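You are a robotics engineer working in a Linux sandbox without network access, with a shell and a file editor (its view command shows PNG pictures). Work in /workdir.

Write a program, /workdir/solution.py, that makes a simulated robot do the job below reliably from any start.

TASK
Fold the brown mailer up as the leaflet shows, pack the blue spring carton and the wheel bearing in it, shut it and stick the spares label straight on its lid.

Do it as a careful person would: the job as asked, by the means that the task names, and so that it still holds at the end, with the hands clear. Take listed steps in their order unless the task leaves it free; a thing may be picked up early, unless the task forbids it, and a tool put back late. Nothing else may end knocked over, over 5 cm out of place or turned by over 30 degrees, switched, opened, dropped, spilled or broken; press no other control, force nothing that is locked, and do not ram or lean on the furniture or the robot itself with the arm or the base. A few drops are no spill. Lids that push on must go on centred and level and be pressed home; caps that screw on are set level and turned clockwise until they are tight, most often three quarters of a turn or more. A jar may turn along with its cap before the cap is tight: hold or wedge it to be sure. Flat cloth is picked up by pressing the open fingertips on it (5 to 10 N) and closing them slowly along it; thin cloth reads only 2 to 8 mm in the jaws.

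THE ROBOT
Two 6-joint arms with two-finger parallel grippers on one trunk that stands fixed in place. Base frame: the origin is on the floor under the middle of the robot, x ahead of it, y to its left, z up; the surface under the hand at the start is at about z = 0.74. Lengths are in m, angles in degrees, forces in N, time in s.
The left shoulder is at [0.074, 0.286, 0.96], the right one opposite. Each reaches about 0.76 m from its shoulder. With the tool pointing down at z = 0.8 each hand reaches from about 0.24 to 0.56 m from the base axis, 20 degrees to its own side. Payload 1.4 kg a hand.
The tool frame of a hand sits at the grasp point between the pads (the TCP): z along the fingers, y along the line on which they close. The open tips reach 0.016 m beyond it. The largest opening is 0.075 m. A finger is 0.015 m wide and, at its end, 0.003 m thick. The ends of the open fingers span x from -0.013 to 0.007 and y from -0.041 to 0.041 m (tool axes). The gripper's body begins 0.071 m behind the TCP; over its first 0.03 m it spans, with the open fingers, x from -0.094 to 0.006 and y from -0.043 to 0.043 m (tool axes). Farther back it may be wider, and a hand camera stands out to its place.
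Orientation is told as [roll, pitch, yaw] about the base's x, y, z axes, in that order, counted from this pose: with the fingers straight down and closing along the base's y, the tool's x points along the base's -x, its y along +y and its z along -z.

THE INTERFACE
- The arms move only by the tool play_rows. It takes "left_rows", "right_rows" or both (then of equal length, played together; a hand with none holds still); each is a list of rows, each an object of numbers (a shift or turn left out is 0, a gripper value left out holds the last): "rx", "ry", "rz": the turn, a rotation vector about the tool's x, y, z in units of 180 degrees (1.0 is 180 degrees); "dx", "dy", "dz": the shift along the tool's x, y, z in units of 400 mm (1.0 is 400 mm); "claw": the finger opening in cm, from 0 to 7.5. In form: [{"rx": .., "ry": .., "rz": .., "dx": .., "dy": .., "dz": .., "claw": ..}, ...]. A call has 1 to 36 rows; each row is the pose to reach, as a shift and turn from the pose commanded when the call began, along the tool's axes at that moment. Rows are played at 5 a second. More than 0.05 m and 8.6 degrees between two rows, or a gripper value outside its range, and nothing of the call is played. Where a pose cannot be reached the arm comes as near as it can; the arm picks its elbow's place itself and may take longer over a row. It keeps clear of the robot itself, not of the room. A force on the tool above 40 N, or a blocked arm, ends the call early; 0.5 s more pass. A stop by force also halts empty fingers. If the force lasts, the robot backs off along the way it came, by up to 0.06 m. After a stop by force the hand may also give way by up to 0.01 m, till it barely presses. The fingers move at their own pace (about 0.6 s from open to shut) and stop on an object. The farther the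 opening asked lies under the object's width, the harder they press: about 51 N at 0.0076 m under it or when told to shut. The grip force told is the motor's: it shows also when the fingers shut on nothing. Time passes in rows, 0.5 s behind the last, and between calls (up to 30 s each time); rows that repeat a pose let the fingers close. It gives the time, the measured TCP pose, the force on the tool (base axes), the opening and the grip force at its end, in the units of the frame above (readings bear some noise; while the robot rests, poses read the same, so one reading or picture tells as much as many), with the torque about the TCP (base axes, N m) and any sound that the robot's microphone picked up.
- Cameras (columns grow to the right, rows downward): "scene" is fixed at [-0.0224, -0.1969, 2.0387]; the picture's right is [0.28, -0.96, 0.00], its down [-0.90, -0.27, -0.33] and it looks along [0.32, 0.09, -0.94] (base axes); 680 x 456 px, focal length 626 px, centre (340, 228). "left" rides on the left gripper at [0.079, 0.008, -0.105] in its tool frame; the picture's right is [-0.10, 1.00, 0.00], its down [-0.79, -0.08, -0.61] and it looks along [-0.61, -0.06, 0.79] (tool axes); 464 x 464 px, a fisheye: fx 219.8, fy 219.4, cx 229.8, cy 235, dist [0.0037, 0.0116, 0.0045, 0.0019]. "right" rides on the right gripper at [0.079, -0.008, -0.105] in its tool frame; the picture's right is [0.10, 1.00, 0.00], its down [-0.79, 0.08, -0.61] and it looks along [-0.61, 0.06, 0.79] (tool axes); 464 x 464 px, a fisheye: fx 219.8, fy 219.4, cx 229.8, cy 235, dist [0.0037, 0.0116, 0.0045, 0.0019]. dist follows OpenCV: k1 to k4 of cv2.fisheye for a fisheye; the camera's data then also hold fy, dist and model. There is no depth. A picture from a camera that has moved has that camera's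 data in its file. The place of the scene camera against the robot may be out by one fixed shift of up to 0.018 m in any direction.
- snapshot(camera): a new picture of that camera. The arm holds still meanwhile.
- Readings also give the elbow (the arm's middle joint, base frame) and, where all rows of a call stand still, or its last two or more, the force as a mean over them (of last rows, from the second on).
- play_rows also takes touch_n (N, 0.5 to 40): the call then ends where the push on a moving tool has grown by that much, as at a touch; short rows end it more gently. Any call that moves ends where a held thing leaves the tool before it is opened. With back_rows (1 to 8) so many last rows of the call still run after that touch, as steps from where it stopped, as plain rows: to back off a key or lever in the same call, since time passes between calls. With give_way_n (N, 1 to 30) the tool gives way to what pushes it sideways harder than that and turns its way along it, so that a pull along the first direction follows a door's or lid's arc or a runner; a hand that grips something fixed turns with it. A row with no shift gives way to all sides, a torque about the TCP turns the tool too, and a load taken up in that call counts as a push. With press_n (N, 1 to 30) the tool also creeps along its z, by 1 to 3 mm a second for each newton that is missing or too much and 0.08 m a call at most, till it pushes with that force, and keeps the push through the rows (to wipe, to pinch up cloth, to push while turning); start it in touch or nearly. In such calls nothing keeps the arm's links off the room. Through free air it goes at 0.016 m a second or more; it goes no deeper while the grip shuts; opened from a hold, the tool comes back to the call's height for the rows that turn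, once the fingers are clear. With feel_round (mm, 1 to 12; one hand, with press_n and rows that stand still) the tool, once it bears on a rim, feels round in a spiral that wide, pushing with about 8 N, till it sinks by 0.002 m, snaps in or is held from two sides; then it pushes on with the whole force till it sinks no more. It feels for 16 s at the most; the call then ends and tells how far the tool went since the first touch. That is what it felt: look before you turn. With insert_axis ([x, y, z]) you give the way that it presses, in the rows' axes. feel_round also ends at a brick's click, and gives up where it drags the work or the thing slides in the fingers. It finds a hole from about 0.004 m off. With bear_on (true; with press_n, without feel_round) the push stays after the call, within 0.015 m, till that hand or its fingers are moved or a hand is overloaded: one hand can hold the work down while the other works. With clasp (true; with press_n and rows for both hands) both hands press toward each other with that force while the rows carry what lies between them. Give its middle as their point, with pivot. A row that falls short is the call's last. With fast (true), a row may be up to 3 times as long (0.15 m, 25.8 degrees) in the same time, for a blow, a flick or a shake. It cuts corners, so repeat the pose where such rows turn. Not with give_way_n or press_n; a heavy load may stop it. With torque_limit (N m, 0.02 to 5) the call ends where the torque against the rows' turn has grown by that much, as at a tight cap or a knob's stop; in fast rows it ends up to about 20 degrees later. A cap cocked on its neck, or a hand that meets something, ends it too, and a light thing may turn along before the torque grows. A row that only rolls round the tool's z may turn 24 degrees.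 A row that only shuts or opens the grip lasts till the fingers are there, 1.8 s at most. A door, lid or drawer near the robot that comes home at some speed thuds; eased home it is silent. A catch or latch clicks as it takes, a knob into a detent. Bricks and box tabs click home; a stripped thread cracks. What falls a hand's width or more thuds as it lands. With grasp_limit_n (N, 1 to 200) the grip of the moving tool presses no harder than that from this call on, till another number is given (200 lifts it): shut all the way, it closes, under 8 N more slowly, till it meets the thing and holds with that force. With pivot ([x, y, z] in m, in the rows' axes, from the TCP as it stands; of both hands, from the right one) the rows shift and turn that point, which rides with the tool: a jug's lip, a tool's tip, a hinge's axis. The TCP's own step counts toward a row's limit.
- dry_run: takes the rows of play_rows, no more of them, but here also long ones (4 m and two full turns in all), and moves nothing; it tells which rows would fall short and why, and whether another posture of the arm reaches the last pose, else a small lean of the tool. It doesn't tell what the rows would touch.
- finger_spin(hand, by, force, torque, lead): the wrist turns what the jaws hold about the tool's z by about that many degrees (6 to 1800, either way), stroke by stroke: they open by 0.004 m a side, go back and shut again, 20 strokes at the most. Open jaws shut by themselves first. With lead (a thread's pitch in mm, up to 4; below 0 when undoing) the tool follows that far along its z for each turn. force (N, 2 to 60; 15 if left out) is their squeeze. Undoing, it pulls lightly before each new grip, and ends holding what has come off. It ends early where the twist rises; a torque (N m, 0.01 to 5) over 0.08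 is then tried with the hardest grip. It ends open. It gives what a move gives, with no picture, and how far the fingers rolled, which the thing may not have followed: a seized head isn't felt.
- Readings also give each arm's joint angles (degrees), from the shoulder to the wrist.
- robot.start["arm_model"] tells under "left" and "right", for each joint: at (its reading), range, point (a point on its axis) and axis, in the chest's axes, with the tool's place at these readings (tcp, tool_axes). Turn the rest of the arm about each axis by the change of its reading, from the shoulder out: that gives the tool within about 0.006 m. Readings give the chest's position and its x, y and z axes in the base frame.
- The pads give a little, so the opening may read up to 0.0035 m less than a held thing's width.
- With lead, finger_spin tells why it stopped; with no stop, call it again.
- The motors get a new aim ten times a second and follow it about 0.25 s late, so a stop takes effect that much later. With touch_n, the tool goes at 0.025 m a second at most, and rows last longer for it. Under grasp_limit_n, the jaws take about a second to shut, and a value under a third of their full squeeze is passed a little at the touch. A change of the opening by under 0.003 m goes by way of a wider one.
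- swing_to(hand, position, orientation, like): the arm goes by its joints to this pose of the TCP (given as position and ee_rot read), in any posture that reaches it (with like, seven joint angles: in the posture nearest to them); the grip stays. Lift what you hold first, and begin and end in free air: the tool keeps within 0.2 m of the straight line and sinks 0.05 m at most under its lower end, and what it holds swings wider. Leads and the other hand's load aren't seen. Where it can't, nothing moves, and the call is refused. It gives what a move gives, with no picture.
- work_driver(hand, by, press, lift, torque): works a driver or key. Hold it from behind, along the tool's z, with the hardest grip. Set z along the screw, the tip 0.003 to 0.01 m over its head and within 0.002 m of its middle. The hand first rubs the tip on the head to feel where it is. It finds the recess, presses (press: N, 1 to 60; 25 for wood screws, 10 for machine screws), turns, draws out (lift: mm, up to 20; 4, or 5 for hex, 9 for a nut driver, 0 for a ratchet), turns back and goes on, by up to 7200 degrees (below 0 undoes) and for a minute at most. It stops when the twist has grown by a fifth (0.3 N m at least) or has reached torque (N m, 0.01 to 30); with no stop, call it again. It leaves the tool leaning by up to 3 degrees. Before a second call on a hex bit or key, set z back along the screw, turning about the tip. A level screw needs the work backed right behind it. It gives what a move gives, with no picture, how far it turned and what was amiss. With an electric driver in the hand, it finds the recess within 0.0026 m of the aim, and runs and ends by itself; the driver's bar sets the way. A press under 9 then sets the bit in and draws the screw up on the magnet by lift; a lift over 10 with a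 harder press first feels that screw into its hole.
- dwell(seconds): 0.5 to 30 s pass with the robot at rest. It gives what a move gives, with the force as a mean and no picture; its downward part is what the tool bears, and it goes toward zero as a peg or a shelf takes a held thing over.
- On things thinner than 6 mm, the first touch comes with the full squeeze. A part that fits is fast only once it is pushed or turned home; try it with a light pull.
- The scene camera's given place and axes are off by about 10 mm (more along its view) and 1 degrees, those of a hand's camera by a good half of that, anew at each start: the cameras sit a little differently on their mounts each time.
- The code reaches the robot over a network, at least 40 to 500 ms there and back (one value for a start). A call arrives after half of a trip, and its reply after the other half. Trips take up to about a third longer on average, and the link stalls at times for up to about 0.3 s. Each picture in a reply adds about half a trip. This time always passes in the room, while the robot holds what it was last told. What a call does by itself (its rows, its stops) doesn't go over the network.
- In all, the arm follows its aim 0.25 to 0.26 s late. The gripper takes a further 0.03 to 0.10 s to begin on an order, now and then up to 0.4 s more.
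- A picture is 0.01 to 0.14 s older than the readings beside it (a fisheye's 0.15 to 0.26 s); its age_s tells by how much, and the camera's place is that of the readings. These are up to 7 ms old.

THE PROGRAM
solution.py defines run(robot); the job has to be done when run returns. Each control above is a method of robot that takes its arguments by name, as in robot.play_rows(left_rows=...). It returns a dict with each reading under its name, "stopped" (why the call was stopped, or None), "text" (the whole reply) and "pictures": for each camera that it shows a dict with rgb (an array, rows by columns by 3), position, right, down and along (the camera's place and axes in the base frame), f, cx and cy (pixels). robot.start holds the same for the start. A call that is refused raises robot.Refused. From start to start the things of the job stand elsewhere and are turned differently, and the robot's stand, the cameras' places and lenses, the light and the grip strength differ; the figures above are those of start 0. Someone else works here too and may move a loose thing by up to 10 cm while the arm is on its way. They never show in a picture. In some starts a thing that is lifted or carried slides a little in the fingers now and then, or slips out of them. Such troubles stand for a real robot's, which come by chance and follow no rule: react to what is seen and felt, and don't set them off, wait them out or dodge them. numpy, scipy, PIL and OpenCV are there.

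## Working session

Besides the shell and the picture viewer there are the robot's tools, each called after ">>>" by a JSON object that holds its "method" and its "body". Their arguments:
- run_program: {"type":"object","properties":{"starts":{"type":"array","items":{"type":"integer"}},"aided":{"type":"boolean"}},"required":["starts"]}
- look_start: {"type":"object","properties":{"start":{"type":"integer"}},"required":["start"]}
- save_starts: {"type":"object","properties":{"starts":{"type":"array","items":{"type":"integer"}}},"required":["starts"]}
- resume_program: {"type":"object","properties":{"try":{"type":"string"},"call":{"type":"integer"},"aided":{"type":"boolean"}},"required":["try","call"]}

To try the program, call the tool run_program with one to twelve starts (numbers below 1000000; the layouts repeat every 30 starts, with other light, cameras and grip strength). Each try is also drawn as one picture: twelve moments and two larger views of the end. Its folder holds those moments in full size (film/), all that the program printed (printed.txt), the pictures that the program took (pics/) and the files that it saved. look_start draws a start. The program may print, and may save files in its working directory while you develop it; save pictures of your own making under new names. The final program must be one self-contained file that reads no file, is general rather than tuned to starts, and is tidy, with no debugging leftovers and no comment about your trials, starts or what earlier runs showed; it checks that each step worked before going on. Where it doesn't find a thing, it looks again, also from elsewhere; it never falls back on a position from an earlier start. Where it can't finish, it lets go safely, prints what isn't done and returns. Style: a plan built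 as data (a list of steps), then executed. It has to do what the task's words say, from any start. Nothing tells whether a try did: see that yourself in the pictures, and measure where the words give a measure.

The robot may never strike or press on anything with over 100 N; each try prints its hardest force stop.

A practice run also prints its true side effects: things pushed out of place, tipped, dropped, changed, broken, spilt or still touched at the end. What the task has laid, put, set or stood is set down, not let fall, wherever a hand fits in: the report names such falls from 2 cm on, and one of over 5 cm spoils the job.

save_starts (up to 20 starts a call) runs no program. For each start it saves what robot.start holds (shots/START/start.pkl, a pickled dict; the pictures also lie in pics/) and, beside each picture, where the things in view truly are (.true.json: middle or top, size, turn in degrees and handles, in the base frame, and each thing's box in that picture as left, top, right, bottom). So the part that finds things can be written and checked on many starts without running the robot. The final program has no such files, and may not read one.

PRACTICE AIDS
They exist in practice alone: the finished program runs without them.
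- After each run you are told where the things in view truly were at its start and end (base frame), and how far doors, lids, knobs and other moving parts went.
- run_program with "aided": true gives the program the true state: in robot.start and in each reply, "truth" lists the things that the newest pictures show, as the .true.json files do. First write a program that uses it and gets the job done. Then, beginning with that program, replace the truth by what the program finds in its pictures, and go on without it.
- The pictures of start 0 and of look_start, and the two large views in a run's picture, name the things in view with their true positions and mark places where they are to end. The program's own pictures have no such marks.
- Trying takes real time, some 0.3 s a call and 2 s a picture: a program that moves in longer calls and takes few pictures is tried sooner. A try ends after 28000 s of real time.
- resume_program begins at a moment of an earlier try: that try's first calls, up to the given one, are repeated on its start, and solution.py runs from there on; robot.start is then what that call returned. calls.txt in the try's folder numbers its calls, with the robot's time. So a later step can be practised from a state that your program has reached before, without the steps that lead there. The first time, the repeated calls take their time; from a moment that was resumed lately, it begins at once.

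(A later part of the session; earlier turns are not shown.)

```bash
cd /workdir && ls && cat src/close.py
```

```text
__pycache__
e10.py
e4.py
e5.py
e6.py
e7.py
e8.py
e9.py
env.py
fake.py
fr.py
geo.py
lg.py
mk.sh
mont.py
off.py
old
ov.py
pics
pics.py
rs.py
runs
shots
sm.sh
solution.py
src
start0
sub.py
t_a.py
t_b.py
t_c.py
t_c0.py
t_cal.py
t_cal2.py
t_d.py
t_ekf.py
t_hand.py
t_kp.py
t_lay.py
t_rect.py
t_tip.py
t_ws.py
v


# ---------------------------------------------- packing, shutting and labelling

PACKING_PLACES = [(x, y, yaw) for y in (0.03, 0.01, 0.055) for x in (0.425, 0.41, 0.44) for yaw in (-87, -83, -91)]
SHUTTING = Stance("right", "back wall", -1, -40, 0)
WING_BEND = 168.0
DABS = ((-8, 24), (0, 2), (0, -17), (0, -36), (-20, -36), (20, -36), (20, 36), (-20, 36))
DAB_YAWS = {"left": (-20, -45, 10), "right": (195, 220, 165)}
SHUT = {"back wall": 90, "lid": 90, "tuck flap": 88, "left lid wing": 90, "right lid wing": 90}

LabelWay = namedtuple("LabelWay", "stance take lay yaw")


def lid_hold(side, lag):
    """The tuck flap taken from one side, which leaves the other side's wing free."""
    return Stance(side, "tuck flap", SIGN[side], 56, 52, lag)


def packed_pose(box, name, yaw, across):
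    """Where an item lies in the mailer, when the hand that has it in this grip points toward the lid."""
    return box @ frame(turn(UP, 90 - yaw), (across, 0.005, CARD + ITEMS[name][2] / 2))


class Job(Tray):
    """Filling the mailer, shutting it and sticking the label on."""

    def closing_margin(self, box, least):
        """The room for all that follows the side walls, with the mailer at this place."""
        def wing(side):
            stance = lid_hold(other(side), 33 if side == "left" else settled(FLAP_BEND))
            spots = [holding(box, stance, 6), handle(box, stance, back=55, claw=56)]
            spots = spots + self.flap_path(box, stance)[-1:] if side == "left" else assuming(spots, {"left lid wing": UPRIGHT})
            return self.worst(least, lambda: self.margin(stance.side, spots, None, least), lambda: self.wing_way(box, side, stance, least)[1])

        wings = {f"{side} lid wing": UPRIGHT for side in SIDES}
        shutting = assuming([straddling(box, SHUTTING, (86, 2, 52), off=18), straddling(box, SHUTTING, (90, 9, 88)),
                             *(straddling(box, SHUTTING, (90, *state), pinch=True) for state in ((36, 92), (68, 112))),
                             on_lid(box, SHUTTING, 90, 90, 60, 0, 7)], wings)
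        packing = [Spot(packed_pose(box, name, 0, PACKED[name]) @ grip_on(name, 0, PACK_PITCH), claw=0.047, box=box) for name in ITEMS]
        return self.worst(least, lambda: self.fits([box]), lambda: (self.on_table(box[:3, 3]) - 0.06, "table's edge"),
                          lambda: min(self.reach("left", spot)[0] for spot in packing),
                          lambda: self.margin("right", [holding(box, HOLDS["left"], 6), *shutting], None, least),
                          lambda: wing("left"), lambda: wing("right"), lambda: self.label_way(box, least)[1])

    def present_for_packing(self):
        with self.without(*ITEMS):
            goal = need(self.choose([placed(*p) for p in PACKING_PLACES], self.closing_margin, 0.008, -0.005),
                        "there is no room to shut the mailer")
        self.hold(HOLDS["left"])
        self.shift_box(goal)
        self.let_go()
        self.park("right")
        self.places["packing"] = goal

    def is_packed(self, name):
        """Whether an item lies on the mailer's floor, clear of where the wings and the tuck flap go."""
        outline = carry(inverse(self.world.box()) @ self.things[name].pose, LOOKS[name].parts[0][0])
        return (np.abs(outline[:, :2] - (0, 0.004)) < (0.075, 0.054)).all()

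    def pack(self, name):
        def goal(height=0.0):
            return raised(packed_pose(self.world.box(), name, grip[0], across), height)

        def clearance(across):
            middle = packed_pose(box, name, 0, across)[None, :3, 3]
            return min([0.036] + [self.things[item].distance(middle)[0] for item in inside])

        box, inside = self.world.box(), [item for item in ITEMS if item != name and self.is_packed(item)]
        across = max((PACKED[name], -PACKED[name], 0.04, -0.04), key=clearance)
        with self.without(*inside):
            grip = self.grip_for(name, (PACK_PITCH,), lambda yaw: [packed_pose(box, name, yaw, across)])
        if grip is None:
            self.move_aside(name)
            return
        outside = (np.abs(carry(inverse(box), self.things[name].pose[:3, 3])[:2]) > (0.09, 0.056)).any()
        self.park("right")
        self.take(name, grip_on(name, *grip))
        if outside:
            self.bring(frame(None, box[:3, :3] @ (-0.16 - across, -0.035, 0)) @ goal(CARRY_HEIGHT))
            self.move("left", [self.shifted("left", 74 - CARRY_HEIGHT), Spot(frame(None, -0.04 * box[:3, 1]) @ goal(74) @ self.load.grip)], rest=2)
            self.check_load()
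            self.look("left")
            self.move("left", [Spot(goal(70) @ self.load.grip)], 0.015, rest=0)
        self.set_down(goal())
        self.move("left", [self.shifted("left", 25), Spot(frame(None, -0.04 * box[:3, 1]) @ goal(85) @ grip_on(name, *grip))], 0.015)
        self.things[name] = Block(name, goal())
        if not self.see(name, self.look("left")):
            self.search(name)

    def inspect_contents(self):
        """See from above that both items lie in the mailer; from then on they go with it."""
        self.park("left")
        shot = self.look("scene")
        for name in ITEMS:
            self.see(name, shot)
            if not self.is_packed(name):
                raise Fail(f"the {name} isn't in the mailer")
        self.finished.update(ITEMS)
        self.things = {name: thing for name, thing in self.things.items() if name not in ITEMS}

    def wing_way(self, box, side, stance, least=-1.0):
        def judge(stick, least):
            return self.margin(side, self.sweep_path(box, f"{side} lid wing", stick, WING_BEND), mate, least)

        mate = self.balls_at(stance.side, holding(box, stance))
        return self.choose(STICKS["lid wing"], judge, 0.017, least), self.chosen

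    def fold_wing(self, side):
        self.hold(lid_hold(other(side), self.world.fold("tuck flap")))
        self.sweep(side, f"{side} lid wing", self.wing_way(self.world.box(), side, self.holder)[0], WING_BEND, 2.4, 3)

    def flap_path(self, box, stance):
        return [handle(box, stance, UPRIGHT, (0, -6), lag, np.interp(lag, (40, FLAP_BEND), (0, -14))) for lag in steps(stance.lag, FLAP_BEND, 8)]

    def bend_flap(self):
        """Bend the tuck flap over, so that it stays about half way."""
        self.hold(lid_hold("right", self.world.fold("tuck flap")))
        self.park("left")
        self.move("right", self.flap_path(self.held_box, self.holder), 0.015, rest=4)
        self.check_hold()
        self.holder = self.holder._replace(lag=settled(FLAP_BEND))
        self.move("right", [handle(self.held_box, self.holder, UPRIGHT, (0, -6), lid=8)], 0.015)
        self.let_go()
        self.inspect("right", "tuck flap")

    def lid_state(self):
        return [self.world.fold(name) for name in LID_PANELS]

    def tuck_depth(self):
        """How far from the tuck flap's crease the right hand's front fingertip is."""
        corner, _, over = lid_corner(self.lid_state())
        _, y, z = 1000 * carry(inverse(self.world.box()) @ self.tool("right"), (0.004, self.gap("right") / 2, TIP))
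        return ((y - 56.5 + 1j * z - corner) / over).real

    def guide(self, lead, states, *grip):
        """Take the lid and its tuck flap through these angles with the right hand, and see where they have got to."""
        lead = self.trace("right", [straddling(self.world.box(), SHUTTING, (90, *state), *grip) for state in states], lead)
        self.expect({"back wall": 90.5}, 1.5)
        self.expect({"lid": states[-1][0], "tuck flap": min(states[-1][1], 112)}, 5)
        self.world.loosen_box(0.003, 1.5)
        if not self.look("right", touching=True).found:
            raise Fail("the lid isn't where it should be")
        return lead

    def shut(self):
        """Draw the lid down by its tuck flap, pinch the two together till the flap curls under, and lower it into the mailer."""
        def above(off):
            return straddling(self.world.box(), SHUTTING, self.lid_state(), off=off)

        if self.holder:
            self.let_go()
        self.park("left")
        self.find_mailer()
        self.arrive("right", lambda: above(18))
        first = self.world.fold("lid")
        lead = self.guide(self.trace("right", [above(3)]), [(max(lid, first), flap) for lid, flap in ((5, 72), (9, 88), (22, 92), (36, 92))])
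        depth = self.tuck_depth()
        print("depth", depth)
        if not 24 < depth < 48:
            raise Fail("the finger has slid on the tuck flap")
        lead = self.guide(lead, [(36, 92), (39, 103)], depth, True)
        for flap in (112, 121, 130):
            lead = self.guide(lead, [(46, flap), (54, flap)], depth, True)
            print("depth", self.tuck_depth())
            if self.stands("tuck flap", 106):
                self.guide(lead, [(lid, flap) for lid in (62, 68, 72)], depth, True)
                self.press_lid()
                return
        raise Fail("the tuck flap doesn't curl in")

    def press_lid(self):
        box = self.world.box()
        self.move("right", [on_lid(box, SHUTTING, *way, 0, 3.5) for way in ((74, 125, 43), (77, 112, 47), (80, 100, 52), (86, 92, 60))], 0.006, 3, 2)
        self.move("right", [on_lid(box, SHUTTING, 90, 90, 60, 0, 7)], 0.006, 3, 4)
        self.move("right", [on_lid(box, SHUTTING, 90, 90, 60), on_lid(box, SHUTTING, 90, 95, 60, 75)], 0.012, rest=2)
        self.expect({"back wall": 90, "lid": 90, "tuck flap": 88}, 3)
        self.world.loosen_box(0.005, 1.5)
        self.inspect("right", "lid")
        self.park("right")
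        self.inspect("scene", "lid")

    def label_way(self, box, least=0.002):
        """How one hand can both take the label and lay it on the mailer, and how the other one dabs it."""
        def on_box(spots):
            for spot in spots:
                spot.box = box
            return assuming(spots, SHUT)

        @cache
        def taking(stance, lean):
            return (1.0, "") if self.label else self.margin(stance.side, Tab(self.things["feeder"].pose, stance).taking(lean), None, least)

        @cache
        def laying(stance, lean):
            return self.margin(stance.side, on_box(Tab(goal, stance).laying(lean)), None, least)

        def judge(way, least):
            side = way.stance.side
            dabs = on_box([dabbing(goal, way.yaw, *DABS[0], height, 5 * (height == 0)) for height in (0, 25)])
            lying = on_box(Tab(goal, way.stance).laying(way.lay))[2:]
            return self.worst(least, lambda: taking(way.stance, way.take), lambda: laying(way.stance, way.lay),
                              lambda: self.margin(other(side), dabs, self.balls_at(side, lying[0]), least),
                              lambda: self.margin(side, lying[1:], self.balls_at(other(side), dabs[0]), least))

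        goal = box @ frame(None, LABEL_PLACE)
        stances = [self.label] if self.label else self.stances("label", (0, 15, -15, 30, -30, 45, -45, 60, -60), sides=SIDES[::-1])
        ways = [LabelWay(stance, *leans, yaw) for leans in ((54, 52), (46, 52), (46, 44), (36, 52), (36, 44), (28, 52), (36, 36))
                for stance in stances for yaw in DAB_YAWS[other(stance.side)]]
        return self.choose(ways, judge, 0.008, least), self.chosen

    def label_goal(self):
        return self.world.box() @ frame(None, LABEL_PLACE)

    def has_label(self):
        return self.label is not None or "label" in self.finished

    def take_label(self):
        """Pinch the label's free end and pull it off the feeder."""
        def spots():
            return Tab(self.things["feeder"].pose, way.stance).taking(way.take)

        way = need(self.label_way(self.world.box(), -0.004)[0], "no hand can carry the label to the lid")
        side = way.stance.side
        self.park(other(side))
        self.arrive(side, lambda: spots()[0], "feeder")
        self.trace(side, spots()[2:3], self.trace(side, spots()[:2]))
        self.move(side, spots()[3:4], rest=5, grasp_limit_n=200)
        self.move(side, spots()[4:], 0.008)
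        self.label = way.stance
        self.go(side, Tab(self.label_goal(), way.stance).laying(way.lay)[0])
        shot = self.look("scene")
        if sample(shot.evidence("dark"), shot.project(carry(self.things["feeder"].pose, disc(0.02, 0)))[None]).mean() < -0.4:
            self.label = None

    def dab(self, side, yaw, place, stay=False):
        """Press the shut fingers on a point of the lid, given from the middle of the label's place."""
        def spot(height, press=0.0):
            return dabbing(self.label_goal(), yaw, *place, height, press)

        if apart(self.tool(side), spot(0).pose)[0] > 0.1:
            self.arrive(side, lambda: spot(35))
        self.move(side, [spot(14)], 0.012, rest=0)
        self.move(side, [spot(0), spot(0, 5)], 0.005, rest=2)
        if not stay:
            self.move(side, [spot(0), spot(14)], 0.012, rest=0)

    def lay_label(self):
        """Lay the label on the lid and pin it with the other hand; while it lies askew, peel it off and lay it anew."""
        def spots():
            return Tab(self.label_goal() @ correction, way.stance).laying(way.lay)

        way, correction = need(self.label_way(self.world.box(), -0.01)[0], "no hand can lay the label on the lid"), frame()
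        side, mate = way.stance.side, other(way.stance.side)
        for attempt in range(3):
            self.arrive(side, lambda: spots()[0])
            way_down = spots()
            self.trace(side, way_down[2:3], self.trace(side, way_down[1:2] * 3))
            found = locate(self.look("scene"), LOOKS["label's far half"], self.label_goal(), 0.025)
            if attempt == 2 or found.agreement < 0.7 or self.is_straight(found.pose):
                break
            correction = inverse(found.pose) @ self.label_goal() @ correction
            self.dab(mate, way.yaw, (SIGN[mate] * 45, 24), stay=True)
            self.move(side, way_down[1::-1], 0.006)
            self.move(mate, [self.shifted(mate, 30)], 0.012)
            self.park(mate)
            self.world.loosen_box(0.003, 1.5)
        self.dab(mate, way.yaw, DABS[0], stay=True)
        self.insist(side, way_down[3:4], rest=4)
        self.label = None
        self.finished.add("label")
        self.insist(side, way_down[4:], 0.006, rest=0)
        self.move(mate, [self.shifted(mate, 20)], 0.012, rest=0)
        self.park(side)
        self.world.loosen_box(0.003, 1.5)

    def is_straight(self, label):
        off = inverse(self.label_goal()) @ label
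        return np.less(np.abs((*off[:2, 3], heading(off))), (0.011, 0.007, 4.5)).all()

    def press_label(self):
        """Dab the whole label down, from its middle outward."""
        def judge(way, least):
            return self.margin(way[0], [dabbing(self.label_goal(), way[1], *place, 0, 5) for place in DABS], None, least)

        self.look("scene")
        sides = sorted(SIDES, key=lambda side: apart(self.tool(side), self.label_goal())[0])
        side, yaw = self.choose([(side, yaw) for side in sides for yaw in DAB_YAWS[side]], judge, 0.012, -1)
        self.park(other(side))
        for place in DABS[1:]:
            self.dab(side, yaw, place)
        self.move(side, [self.shifted(side, 30)])
        self.park(side)
        self.finished.add("pressing")

    def inspect_label(self):
        found = locate(self.look("scene"), LOOKS["label"], self.label_goal(), 0.03)
        if found.agreement > 0.7 and self.is_straight(found.pose):
            self.finished.add("inspection")
```

```bash
cd /workdir && diff old/src_2000/close.py src/close.py; diff old/src_2000/spots.py src/spots.py
```

```text
6c6
< SHUTTING, PROPPING = Stance("right", "back wall", -1, -38, 0), Stance("left", "back wall", -1, 39, -10)
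---
> SHUTTING = Stance("right", "back wall", -1, -40, 0)
37,39c37,39
<         shutting = assuming([straddling(box, SHUTTING, *state) for state in ((86, 2, 52, 56, 100, 18), (89, 30, 74, 56, 100), (90, 50, 107))]
<                             + [on_lid(box, SHUTTING, 90, 90, 60, 0, 7)], wings)
<         propping = assuming([backing(box, PROPPING, 22, 45), backing(box, PROPPING, 14, 0, 8)], shutting[1].folds)
---
>         shutting = assuming([straddling(box, SHUTTING, (86, 2, 52), off=18), straddling(box, SHUTTING, (90, 9, 88)),
>                              *(straddling(box, SHUTTING, (90, *state), pinch=True) for state in ((36, 92), (68, 112))),
>                              on_lid(box, SHUTTING, 90, 90, 60, 0, 7)], wings)
44d43
<                           lambda: self.margin("left", propping, self.balls_at("right", shutting[1]), least),
129c128
<         return [self.world.fold(name) for name in ("back wall", "lid", "tuck flap")]
---
>         return [self.world.fold(name) for name in LID_PANELS]
131,137c130,143
<     def guide(self, lead, *states):
<         """Take the lid and its tuck flap through these states with the right hand, and see where they have got to."""
<         lead = self.trace("right", [straddling(self.world.box(), SHUTTING, *state) for state in states], lead)
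<         for name, angle, spread in zip(("back wall", "lid", "tuck flap"), states[-1], (2, 4, 7)):
<             self.world.put_fold(name, angle, spread)
<         self.world.loosen_box(0.005, 1.5)
<         self.look("right", touching=True)
---
>     def tuck_depth(self):
>         """How far from the tuck flap's crease the right hand's front fingertip is."""
>         corner, _, over = lid_corner(self.lid_state())
>         _, y, z = 1000 * carry(inverse(self.world.box()) @ self.tool("right"), (0.004, self.gap("right") / 2, TIP))
>         return ((y - 56.5 + 1j * z - corner) / over).real
> 
>     def guide(self, lead, states, *grip):
>         """Take the lid and its tuck flap through these angles with the right hand, and see where they have got to."""
>         lead = self.trace("right", [straddling(self.world.box(), SHUTTING, (90, *state), *grip) for state in states], lead)
>         self.expect({"back wall": 90.5}, 1.5)
>         self.expect({"lid": states[-1][0], "tuck flap": min(states[-1][1], 112)}, 5)
>         self.world.loosen_box(0.003, 1.5)
>         if not self.look("right", touching=True).found:
>             raise Fail("the lid isn't where it should be")
141c147,150
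<         """Lower the lid with one fingertip on it and one on its tuck flap, curling the flap in behind the front wall."""
---
>         """Draw the lid down by its tuck flap, pinch the two together till the flap curls under, and lower it into the mailer."""
>         def above(off):
>             return straddling(self.world.box(), SHUTTING, self.lid_state(), off=off)
> 
146,156c155,167
<         self.arrive("right", lambda: straddling(self.world.box(), SHUTTING, *self.lid_state(), 56, 100, 18))
<         wall, lid, flap = self.lid_state()
<         lead = self.guide(np.zeros(3), (wall, lid, flap, 56, 100, 3),
<                           *((89, max(angle, lid), flap + more, 56, 100) for angle, more in ((8, 12), (16, 18), (30, 22))))
<         self.prop_back()
<         lead = self.guide(lead, (90, 40, 76, 56, 100))
<         lead = self.guide(lead, (90, 44, 80), (90, 46, 94))
<         for flap in (107, 109, 112, 115):
<             lead = self.guide(lead, (90, 48, flap), (90, 50, flap))
<             if self.stands("tuck flap", 104):
<                 self.guide(lead, (90, 58, flap), (90, 66, flap - 1), (90, 71, flap - 3))
---
>         self.arrive("right", lambda: above(18))
>         first = self.world.fold("lid")
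>         lead = self.guide(self.trace("right", [above(3)]), [(max(lid, first), flap) for lid, flap in ((5, 72), (9, 88), (22, 92), (36, 92))])
>         depth = self.tuck_depth()
>         print("depth", depth)
>         if not 24 < depth < 48:
>             raise Fail("the finger has slid on the tuck flap")
>         lead = self.guide(lead, [(36, 92), (39, 103)], depth, True)
>         for flap in (112, 121, 130):
>             lead = self.guide(lead, [(46, flap), (54, flap)], depth, True)
>             print("depth", self.tuck_depth())
>             if self.stands("tuck flap", 106):
>                 self.guide(lead, [(lid, flap) for lid in (62, 68, 72)], depth, True)
161,168d171
<     def prop_back(self):
<         """Stand the left hand behind the mailer, so that it can't slide away."""
<         self.arrive("left", lambda: backing(self.world.box(), PROPPING, 22, 45))
<         box = self.world.box()
<         self.move("left", [backing(box, PROPPING, 12, 14)], 0.012, rest=0)
<         lead = self.trace("left", [backing(box, PROPPING, 0, 11)] * 3)
<         self.trace("left", [backing(box, PROPPING, 0, 0, 8)], lead * (0.5, 0.5, 0))
< 
171,173c174,175
<         self.move("right", [on_lid(box, SHUTTING, 72, 100, TUCK_GAP, 0, 2), on_lid(box, SHUTTING, 73, 90, 60, 0, 2)], 0.006, 3, 2)
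<         self.move("right", [on_lid(box, SHUTTING, a, 90, 60, 0, 3) for a in (80, 86, 90)], 0.006, 3, 2)
<         self.move("right", [on_lid(box, SHUTTING, 90, 90, 60, 0, 7)], 0.006, 3, 2)
---
>         self.move("right", [on_lid(box, SHUTTING, *way, 0, 3.5) for way in ((74, 125, 43), (77, 112, 47), (80, 100, 52), (86, 92, 60))], 0.006, 3, 2)
>         self.move("right", [on_lid(box, SHUTTING, 90, 90, 60, 0, 7)], 0.006, 3, 4)
175d176
<         self.move("left", [backing(box, PROPPING), backing(box, PROPPING, 12, 12), backing(box, PROPPING, 22, 70)], 0.015)
179,180c180
<         for side in SIDES:
<             self.park(side)
---
>         self.park("right")
10c10,11
< FLAP_BEND, TUCK_DEPTH, TUCK_GAP, BACKING = 104.0, 32.0, 44.0, 26.0
---
> FLAP_BEND, TUCK_DEPTH = 104.0, 34.0
> LID_PANELS = ("back wall", "lid", "tuck flap")
206,207c207,210
< def straddling(box, stance, wall, lid, flap, gap=TUCK_GAP, axis=None, off=0.0):
<     """The front fingertip on the outside of the tuck flap, pushing as its crease and the lid's need it.
---
> def lid_corner(state):
>     """The tuck flap's crease as u + iz (mm), and the ways in which the lid and the flap run, for three angles from the back wall on."""
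>     up, along, over = np.exp(1j * np.radians(np.cumsum(state)))
>     return 1.5j + 59.2 * up + 109.3 * along, along, over
209,222c212,219
<     Unless the fingers' angle is given (as axis, 90 being upright), the back fingertip lies on the lid.
<     """
<     up, along, over = (np.array(cos_sin(a)) for a in (wall, wall + lid, wall + lid + flap))
<     outward, top = np.array([over[1], -over[0]]), np.array([along[1], -along[0]])
<     corner = (0, 1.5) + 59.2 * up + 109.3 * along
<     tip = corner + TUCK_DEPTH * over + (1.5 + off) * outward
<     if axis is None:
<         axis = wall + lid - 90 + np.degrees(np.arcsin(((corner - tip) @ top + 1.5) / gap))
<     tip += 3 * max(np.dot(cos_sin(axis + 90), -outward), 0) * outward
<     bent, leaning = 3.5 * max(flap - settled(FLAP_BEND), 0), 150 * min(lid / 9, 1) + 0.4 * lid
<     cos, sin = cos_sin(flap)
<     push = -bent / TUCK_DEPTH * outward + (leaning - bent * (1 + 109.3 * cos / TUCK_DEPTH)) / (109.3 * sin) * over
<     return Site(box, stance).spot(*tip, 90 - axis, -1, gap, push * (off == 0), gap,
<                                   {"back wall": wall, "lid": lid, "tuck flap": flap}, ("tuck flap", "lid"))
---
> 
> def straddling(box, stance, state, depth=TUCK_DEPTH, pinch=False, off=0.0):
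>     """The front fingertip on the outside of the tuck flap, so far from its crease; in a pinch the back one is on the lid."""
>     corner, along, over = lid_corner(state)
>     front = corner + over * (depth - 1j * (1.5 + off))
>     chord = corner - along * (0.8 * depth + 1.5j) - front if pinch else complex(55, np.interp(state[1], (5, 30), (10, 0)))
>     return Site(box, stance).spot(front.real, front.imag, -np.angle(chord, True), -1, abs(chord), (0, -3.0 * (off == 0)), abs(chord),
>                                   dict(zip(LID_PANELS, state)), LID_PANELS[1:])
232,236d228
< 
< 
< def backing(box, stance, off=0.0, height=0.0, press=0.0):
<     """The open hand behind the back wall, with its fingertips on the table."""
<     return Site(box, stance).spot(BACKING + off, height, -2, -1, 74, (0, -press), 74, touch=("back wall", "lid"))
```

```bash
cd /workdir && cat v/t50.py && sed -n 127,182p old/src_2000/close.py && sed -n 195,240p old/src_2000/spots.py && cat src/z7.py
```

```text
"""true tip depths during the shut: python v/t50.py run first last"""
import sys; sys.path.insert(0,'/workdir')
from rs import *
run,a,b=sys.argv[1],int(sys.argv[2]),int(sys.argv[3])
L={d['n']:d for d in load(run) if d['what']!='start'}
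src=run if len(sys.argv)<5 else sys.argv[4]
x=at(run,a); w=x.world; x.truth={t['name']:t for t in L[a]['truth']}; off=w.x[PART['box']][[0,1,5]]-x.true_box()
for n in range(a,b+1):
    d=L.get(n)
    if not d or d['what']!='play_rows': continue
    x.reply=d; x.truth={t['name']:t for t in d['truth']}; st=[x.ang(k) for k in ('back wall','lid','tuck flap')]; tb=np.array(x.true_box())
    T=inverse(placed(*(tb+off)))@x.tool(R); g=x.gap(R); up,along,over=np.exp(1j*np.radians(np.cumsum(st))); c=1.5j+59.2*up+109.3*along
    f,k=[complex(p[1]-56.5,p[2]) for p in (1000*carry(T,(.004,s*g/2,TIP)) for s in (1,-1))]
    F,K=(f-c)/over,(c-k)/along
    print(n,np.round(st),'g%.0f/%.1f'%(g*1e3,x.squeeze(R)),'axis %.0f'%(90+np.angle(k-f,True)),'front d%.0f off%.0f'%(F.real,-F.imag-1.5),'back d%.0f off%.0f'%(K.real,K.imag-1.5),'box %.0f'%(tb[0]*1e3),np.round(d['right_contact_force']))

    def lid_state(self):
        return [self.world.fold(name) for name in ("back wall", "lid", "tuck flap")]

    def guide(self, lead, *states):
        """Take the lid and its tuck flap through these states with the right hand, and see where they have got to."""
        lead = self.trace("right", [straddling(self.world.box(), SHUTTING, *state) for state in states], lead)
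        for name, angle, spread in zip(("back wall", "lid", "tuck flap"), states[-1], (2, 4, 7)):
            self.world.put_fold(name, angle, spread)
        self.world.loosen_box(0.005, 1.5)
        self.look("right", touching=True)
        return lead

    def shut(self):
        """Lower the lid with one fingertip on it and one on its tuck flap, curling the flap in behind the front wall."""
        if self.holder:
            self.let_go()
        self.park("left")
        self.find_mailer()
        self.arrive("right", lambda: straddling(self.world.box(), SHUTTING, *self.lid_state(), 56, 100, 18))
        wall, lid, flap = self.lid_state()
        lead = self.guide(np.zeros(3), (wall, lid, flap, 56, 100, 3),
                          *((89, max(angle, lid), flap + more, 56, 100) for angle, more in ((8, 12), (16, 18), (30, 22))))
        self.prop_back()
        lead = self.guide(lead, (90, 40, 76, 56, 100))
        lead = self.guide(lead, (90, 44, 80), (90, 46, 94))
        for flap in (107, 109, 112, 115):
            lead = self.guide(lead, (90, 48, flap), (90, 50, flap))
            if self.stands("tuck flap", 104):
                self.guide(lead, (90, 58, flap), (90, 66, flap - 1), (90, 71, flap - 3))
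                self.press_lid()
                return
        raise Fail("the tuck flap doesn't curl in")

    def prop_back(self):
        """Stand the left hand behind the mailer, so that it can't slide away."""
        self.arrive("left", lambda: backing(self.world.box(), PROPPING, 22, 45))
        box = self.world.box()
        self.move("left", [backing(box, PROPPING, 12, 14)], 0.012, rest=0)
        lead = self.trace("left", [backing(box, PROPPING, 0, 11)] * 3)
        self.trace("left", [backing(box, PROPPING, 0, 0, 8)], lead * (0.5, 0.5, 0))

    def press_lid(self):
        box = self.world.box()
        self.move("right", [on_lid(box, SHUTTING, 72, 100, TUCK_GAP, 0, 2), on_lid(box, SHUTTING, 73, 90, 60, 0, 2)], 0.006, 3, 2)
        self.move("right", [on_lid(box, SHUTTING, a, 90, 60, 0, 3) for a in (80, 86, 90)], 0.006, 3, 2)
        self.move("right", [on_lid(box, SHUTTING, 90, 90, 60, 0, 7)], 0.006, 3, 2)
        self.move("right", [on_lid(box, SHUTTING, 90, 90, 60), on_lid(box, SHUTTING, 90, 95, 60, 75)], 0.012, rest=2)
        self.move("left", [backing(box, PROPPING), backing(box, PROPPING, 12, 12), backing(box, PROPPING, 22, 70)], 0.015)
        self.expect({"back wall": 90, "lid": 90, "tuck flap": 88}, 3)
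        self.world.loosen_box(0.005, 1.5)
        self.inspect("right", "lid")
        for side in SIDES:
            self.park(side)
        self.inspect("scene", "lid")

            spot.pose = frame(None, -forward * self.site.box[:3, 1]) @ spot.pose
        return spots

    def topping(self, height, press=0.0):
        """The side of the shut fingers across the top of the wall."""
        return self.spot(-21, 60 + height, 52, 0, 0, (90, 90, 90), (0, -press))

    def outline(self):
        return [self.under(10, 20, 145, 0), self.under(45, 20), self.opening()[-1], self.over()[-1], *self.down()[1:]]


def straddling(box, stance, wall, lid, flap, gap=TUCK_GAP, axis=None, off=0.0):
    """The front fingertip on the outside of the tuck flap, pushing as its crease and the lid's need it.

    Unless the fingers' angle is given (as axis, 90 being upright), the back fingertip lies on the lid.
    """
    up, along, over = (np.array(cos_sin(a)) for a in (wall, wall + lid, wall + lid + flap))
    outward, top = np.array([over[1], -over[0]]), np.array([along[1], -along[0]])
    corner = (0, 1.5) + 59.2 * up + 109.3 * along
    tip = corner + TUCK_DEPTH * over + (1.5 + off) * outward
    if axis is None:
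        axis = wall + lid - 90 + np.degrees(np.arcsin(((corner - tip) @ top + 1.5) / gap))
    tip += 3 * max(np.dot(cos_sin(axis + 90), -outward), 0) * outward
    bent, leaning = 3.5 * max(flap - settled(FLAP_BEND), 0), 150 * min(lid / 9, 1) + 0.4 * lid
    cos, sin = cos_sin(flap)
    push = -bent / TUCK_DEPTH * outward + (leaning - bent * (1 + 109.3 * cos / TUCK_DEPTH)) / (109.3 * sin) * over
    return Site(box, stance).spot(*tip, 90 - axis, -1, gap, push * (off == 0), gap,
                                  {"back wall": wall, "lid": lid, "tuck flap": flap}, ("tuck flap", "lid"))


def on_lid(box, stance, lid, axis, gap, height=0.0, press=0.0):
    """The back fingertip on the front of the lid, whose flap is in the mailer."""
    cos, sin = cos_sin(lid)
    u, z = (-80 * sin + (1.5 + height) * cos, 60.7 + 80 * cos + (1.5 + height) * sin)
    return Site(box, stance).spot(u, z, 90 - axis, 1, gap, (-press * cos, -press * sin), gap,
                                  {"back wall": 90, "lid": lid, "tuck flap": np.interp(lid, (70, 90), (97, 88))},
                                  ("tuck flap", "lid"))


def backing(box, stance, off=0.0, height=0.0, press=0.0):
    """The open hand behind the back wall, with its fingertips on the table."""
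    return Site(box, stance).spot(BACKING + off, height, -2, -1, 74, (0, -press), 74, touch=("back wall", "lid"))


def dabbing(label, yaw, x, y, height, press=0.0):
    """The shut fingers on a point of the label (mm from its middle)."""
AT={2:408,3:500,6:463,8:424,14:394}
RESUME=lambda s:('052_start%d'%s,AT[s])
STOP=7
TRIES=1
```

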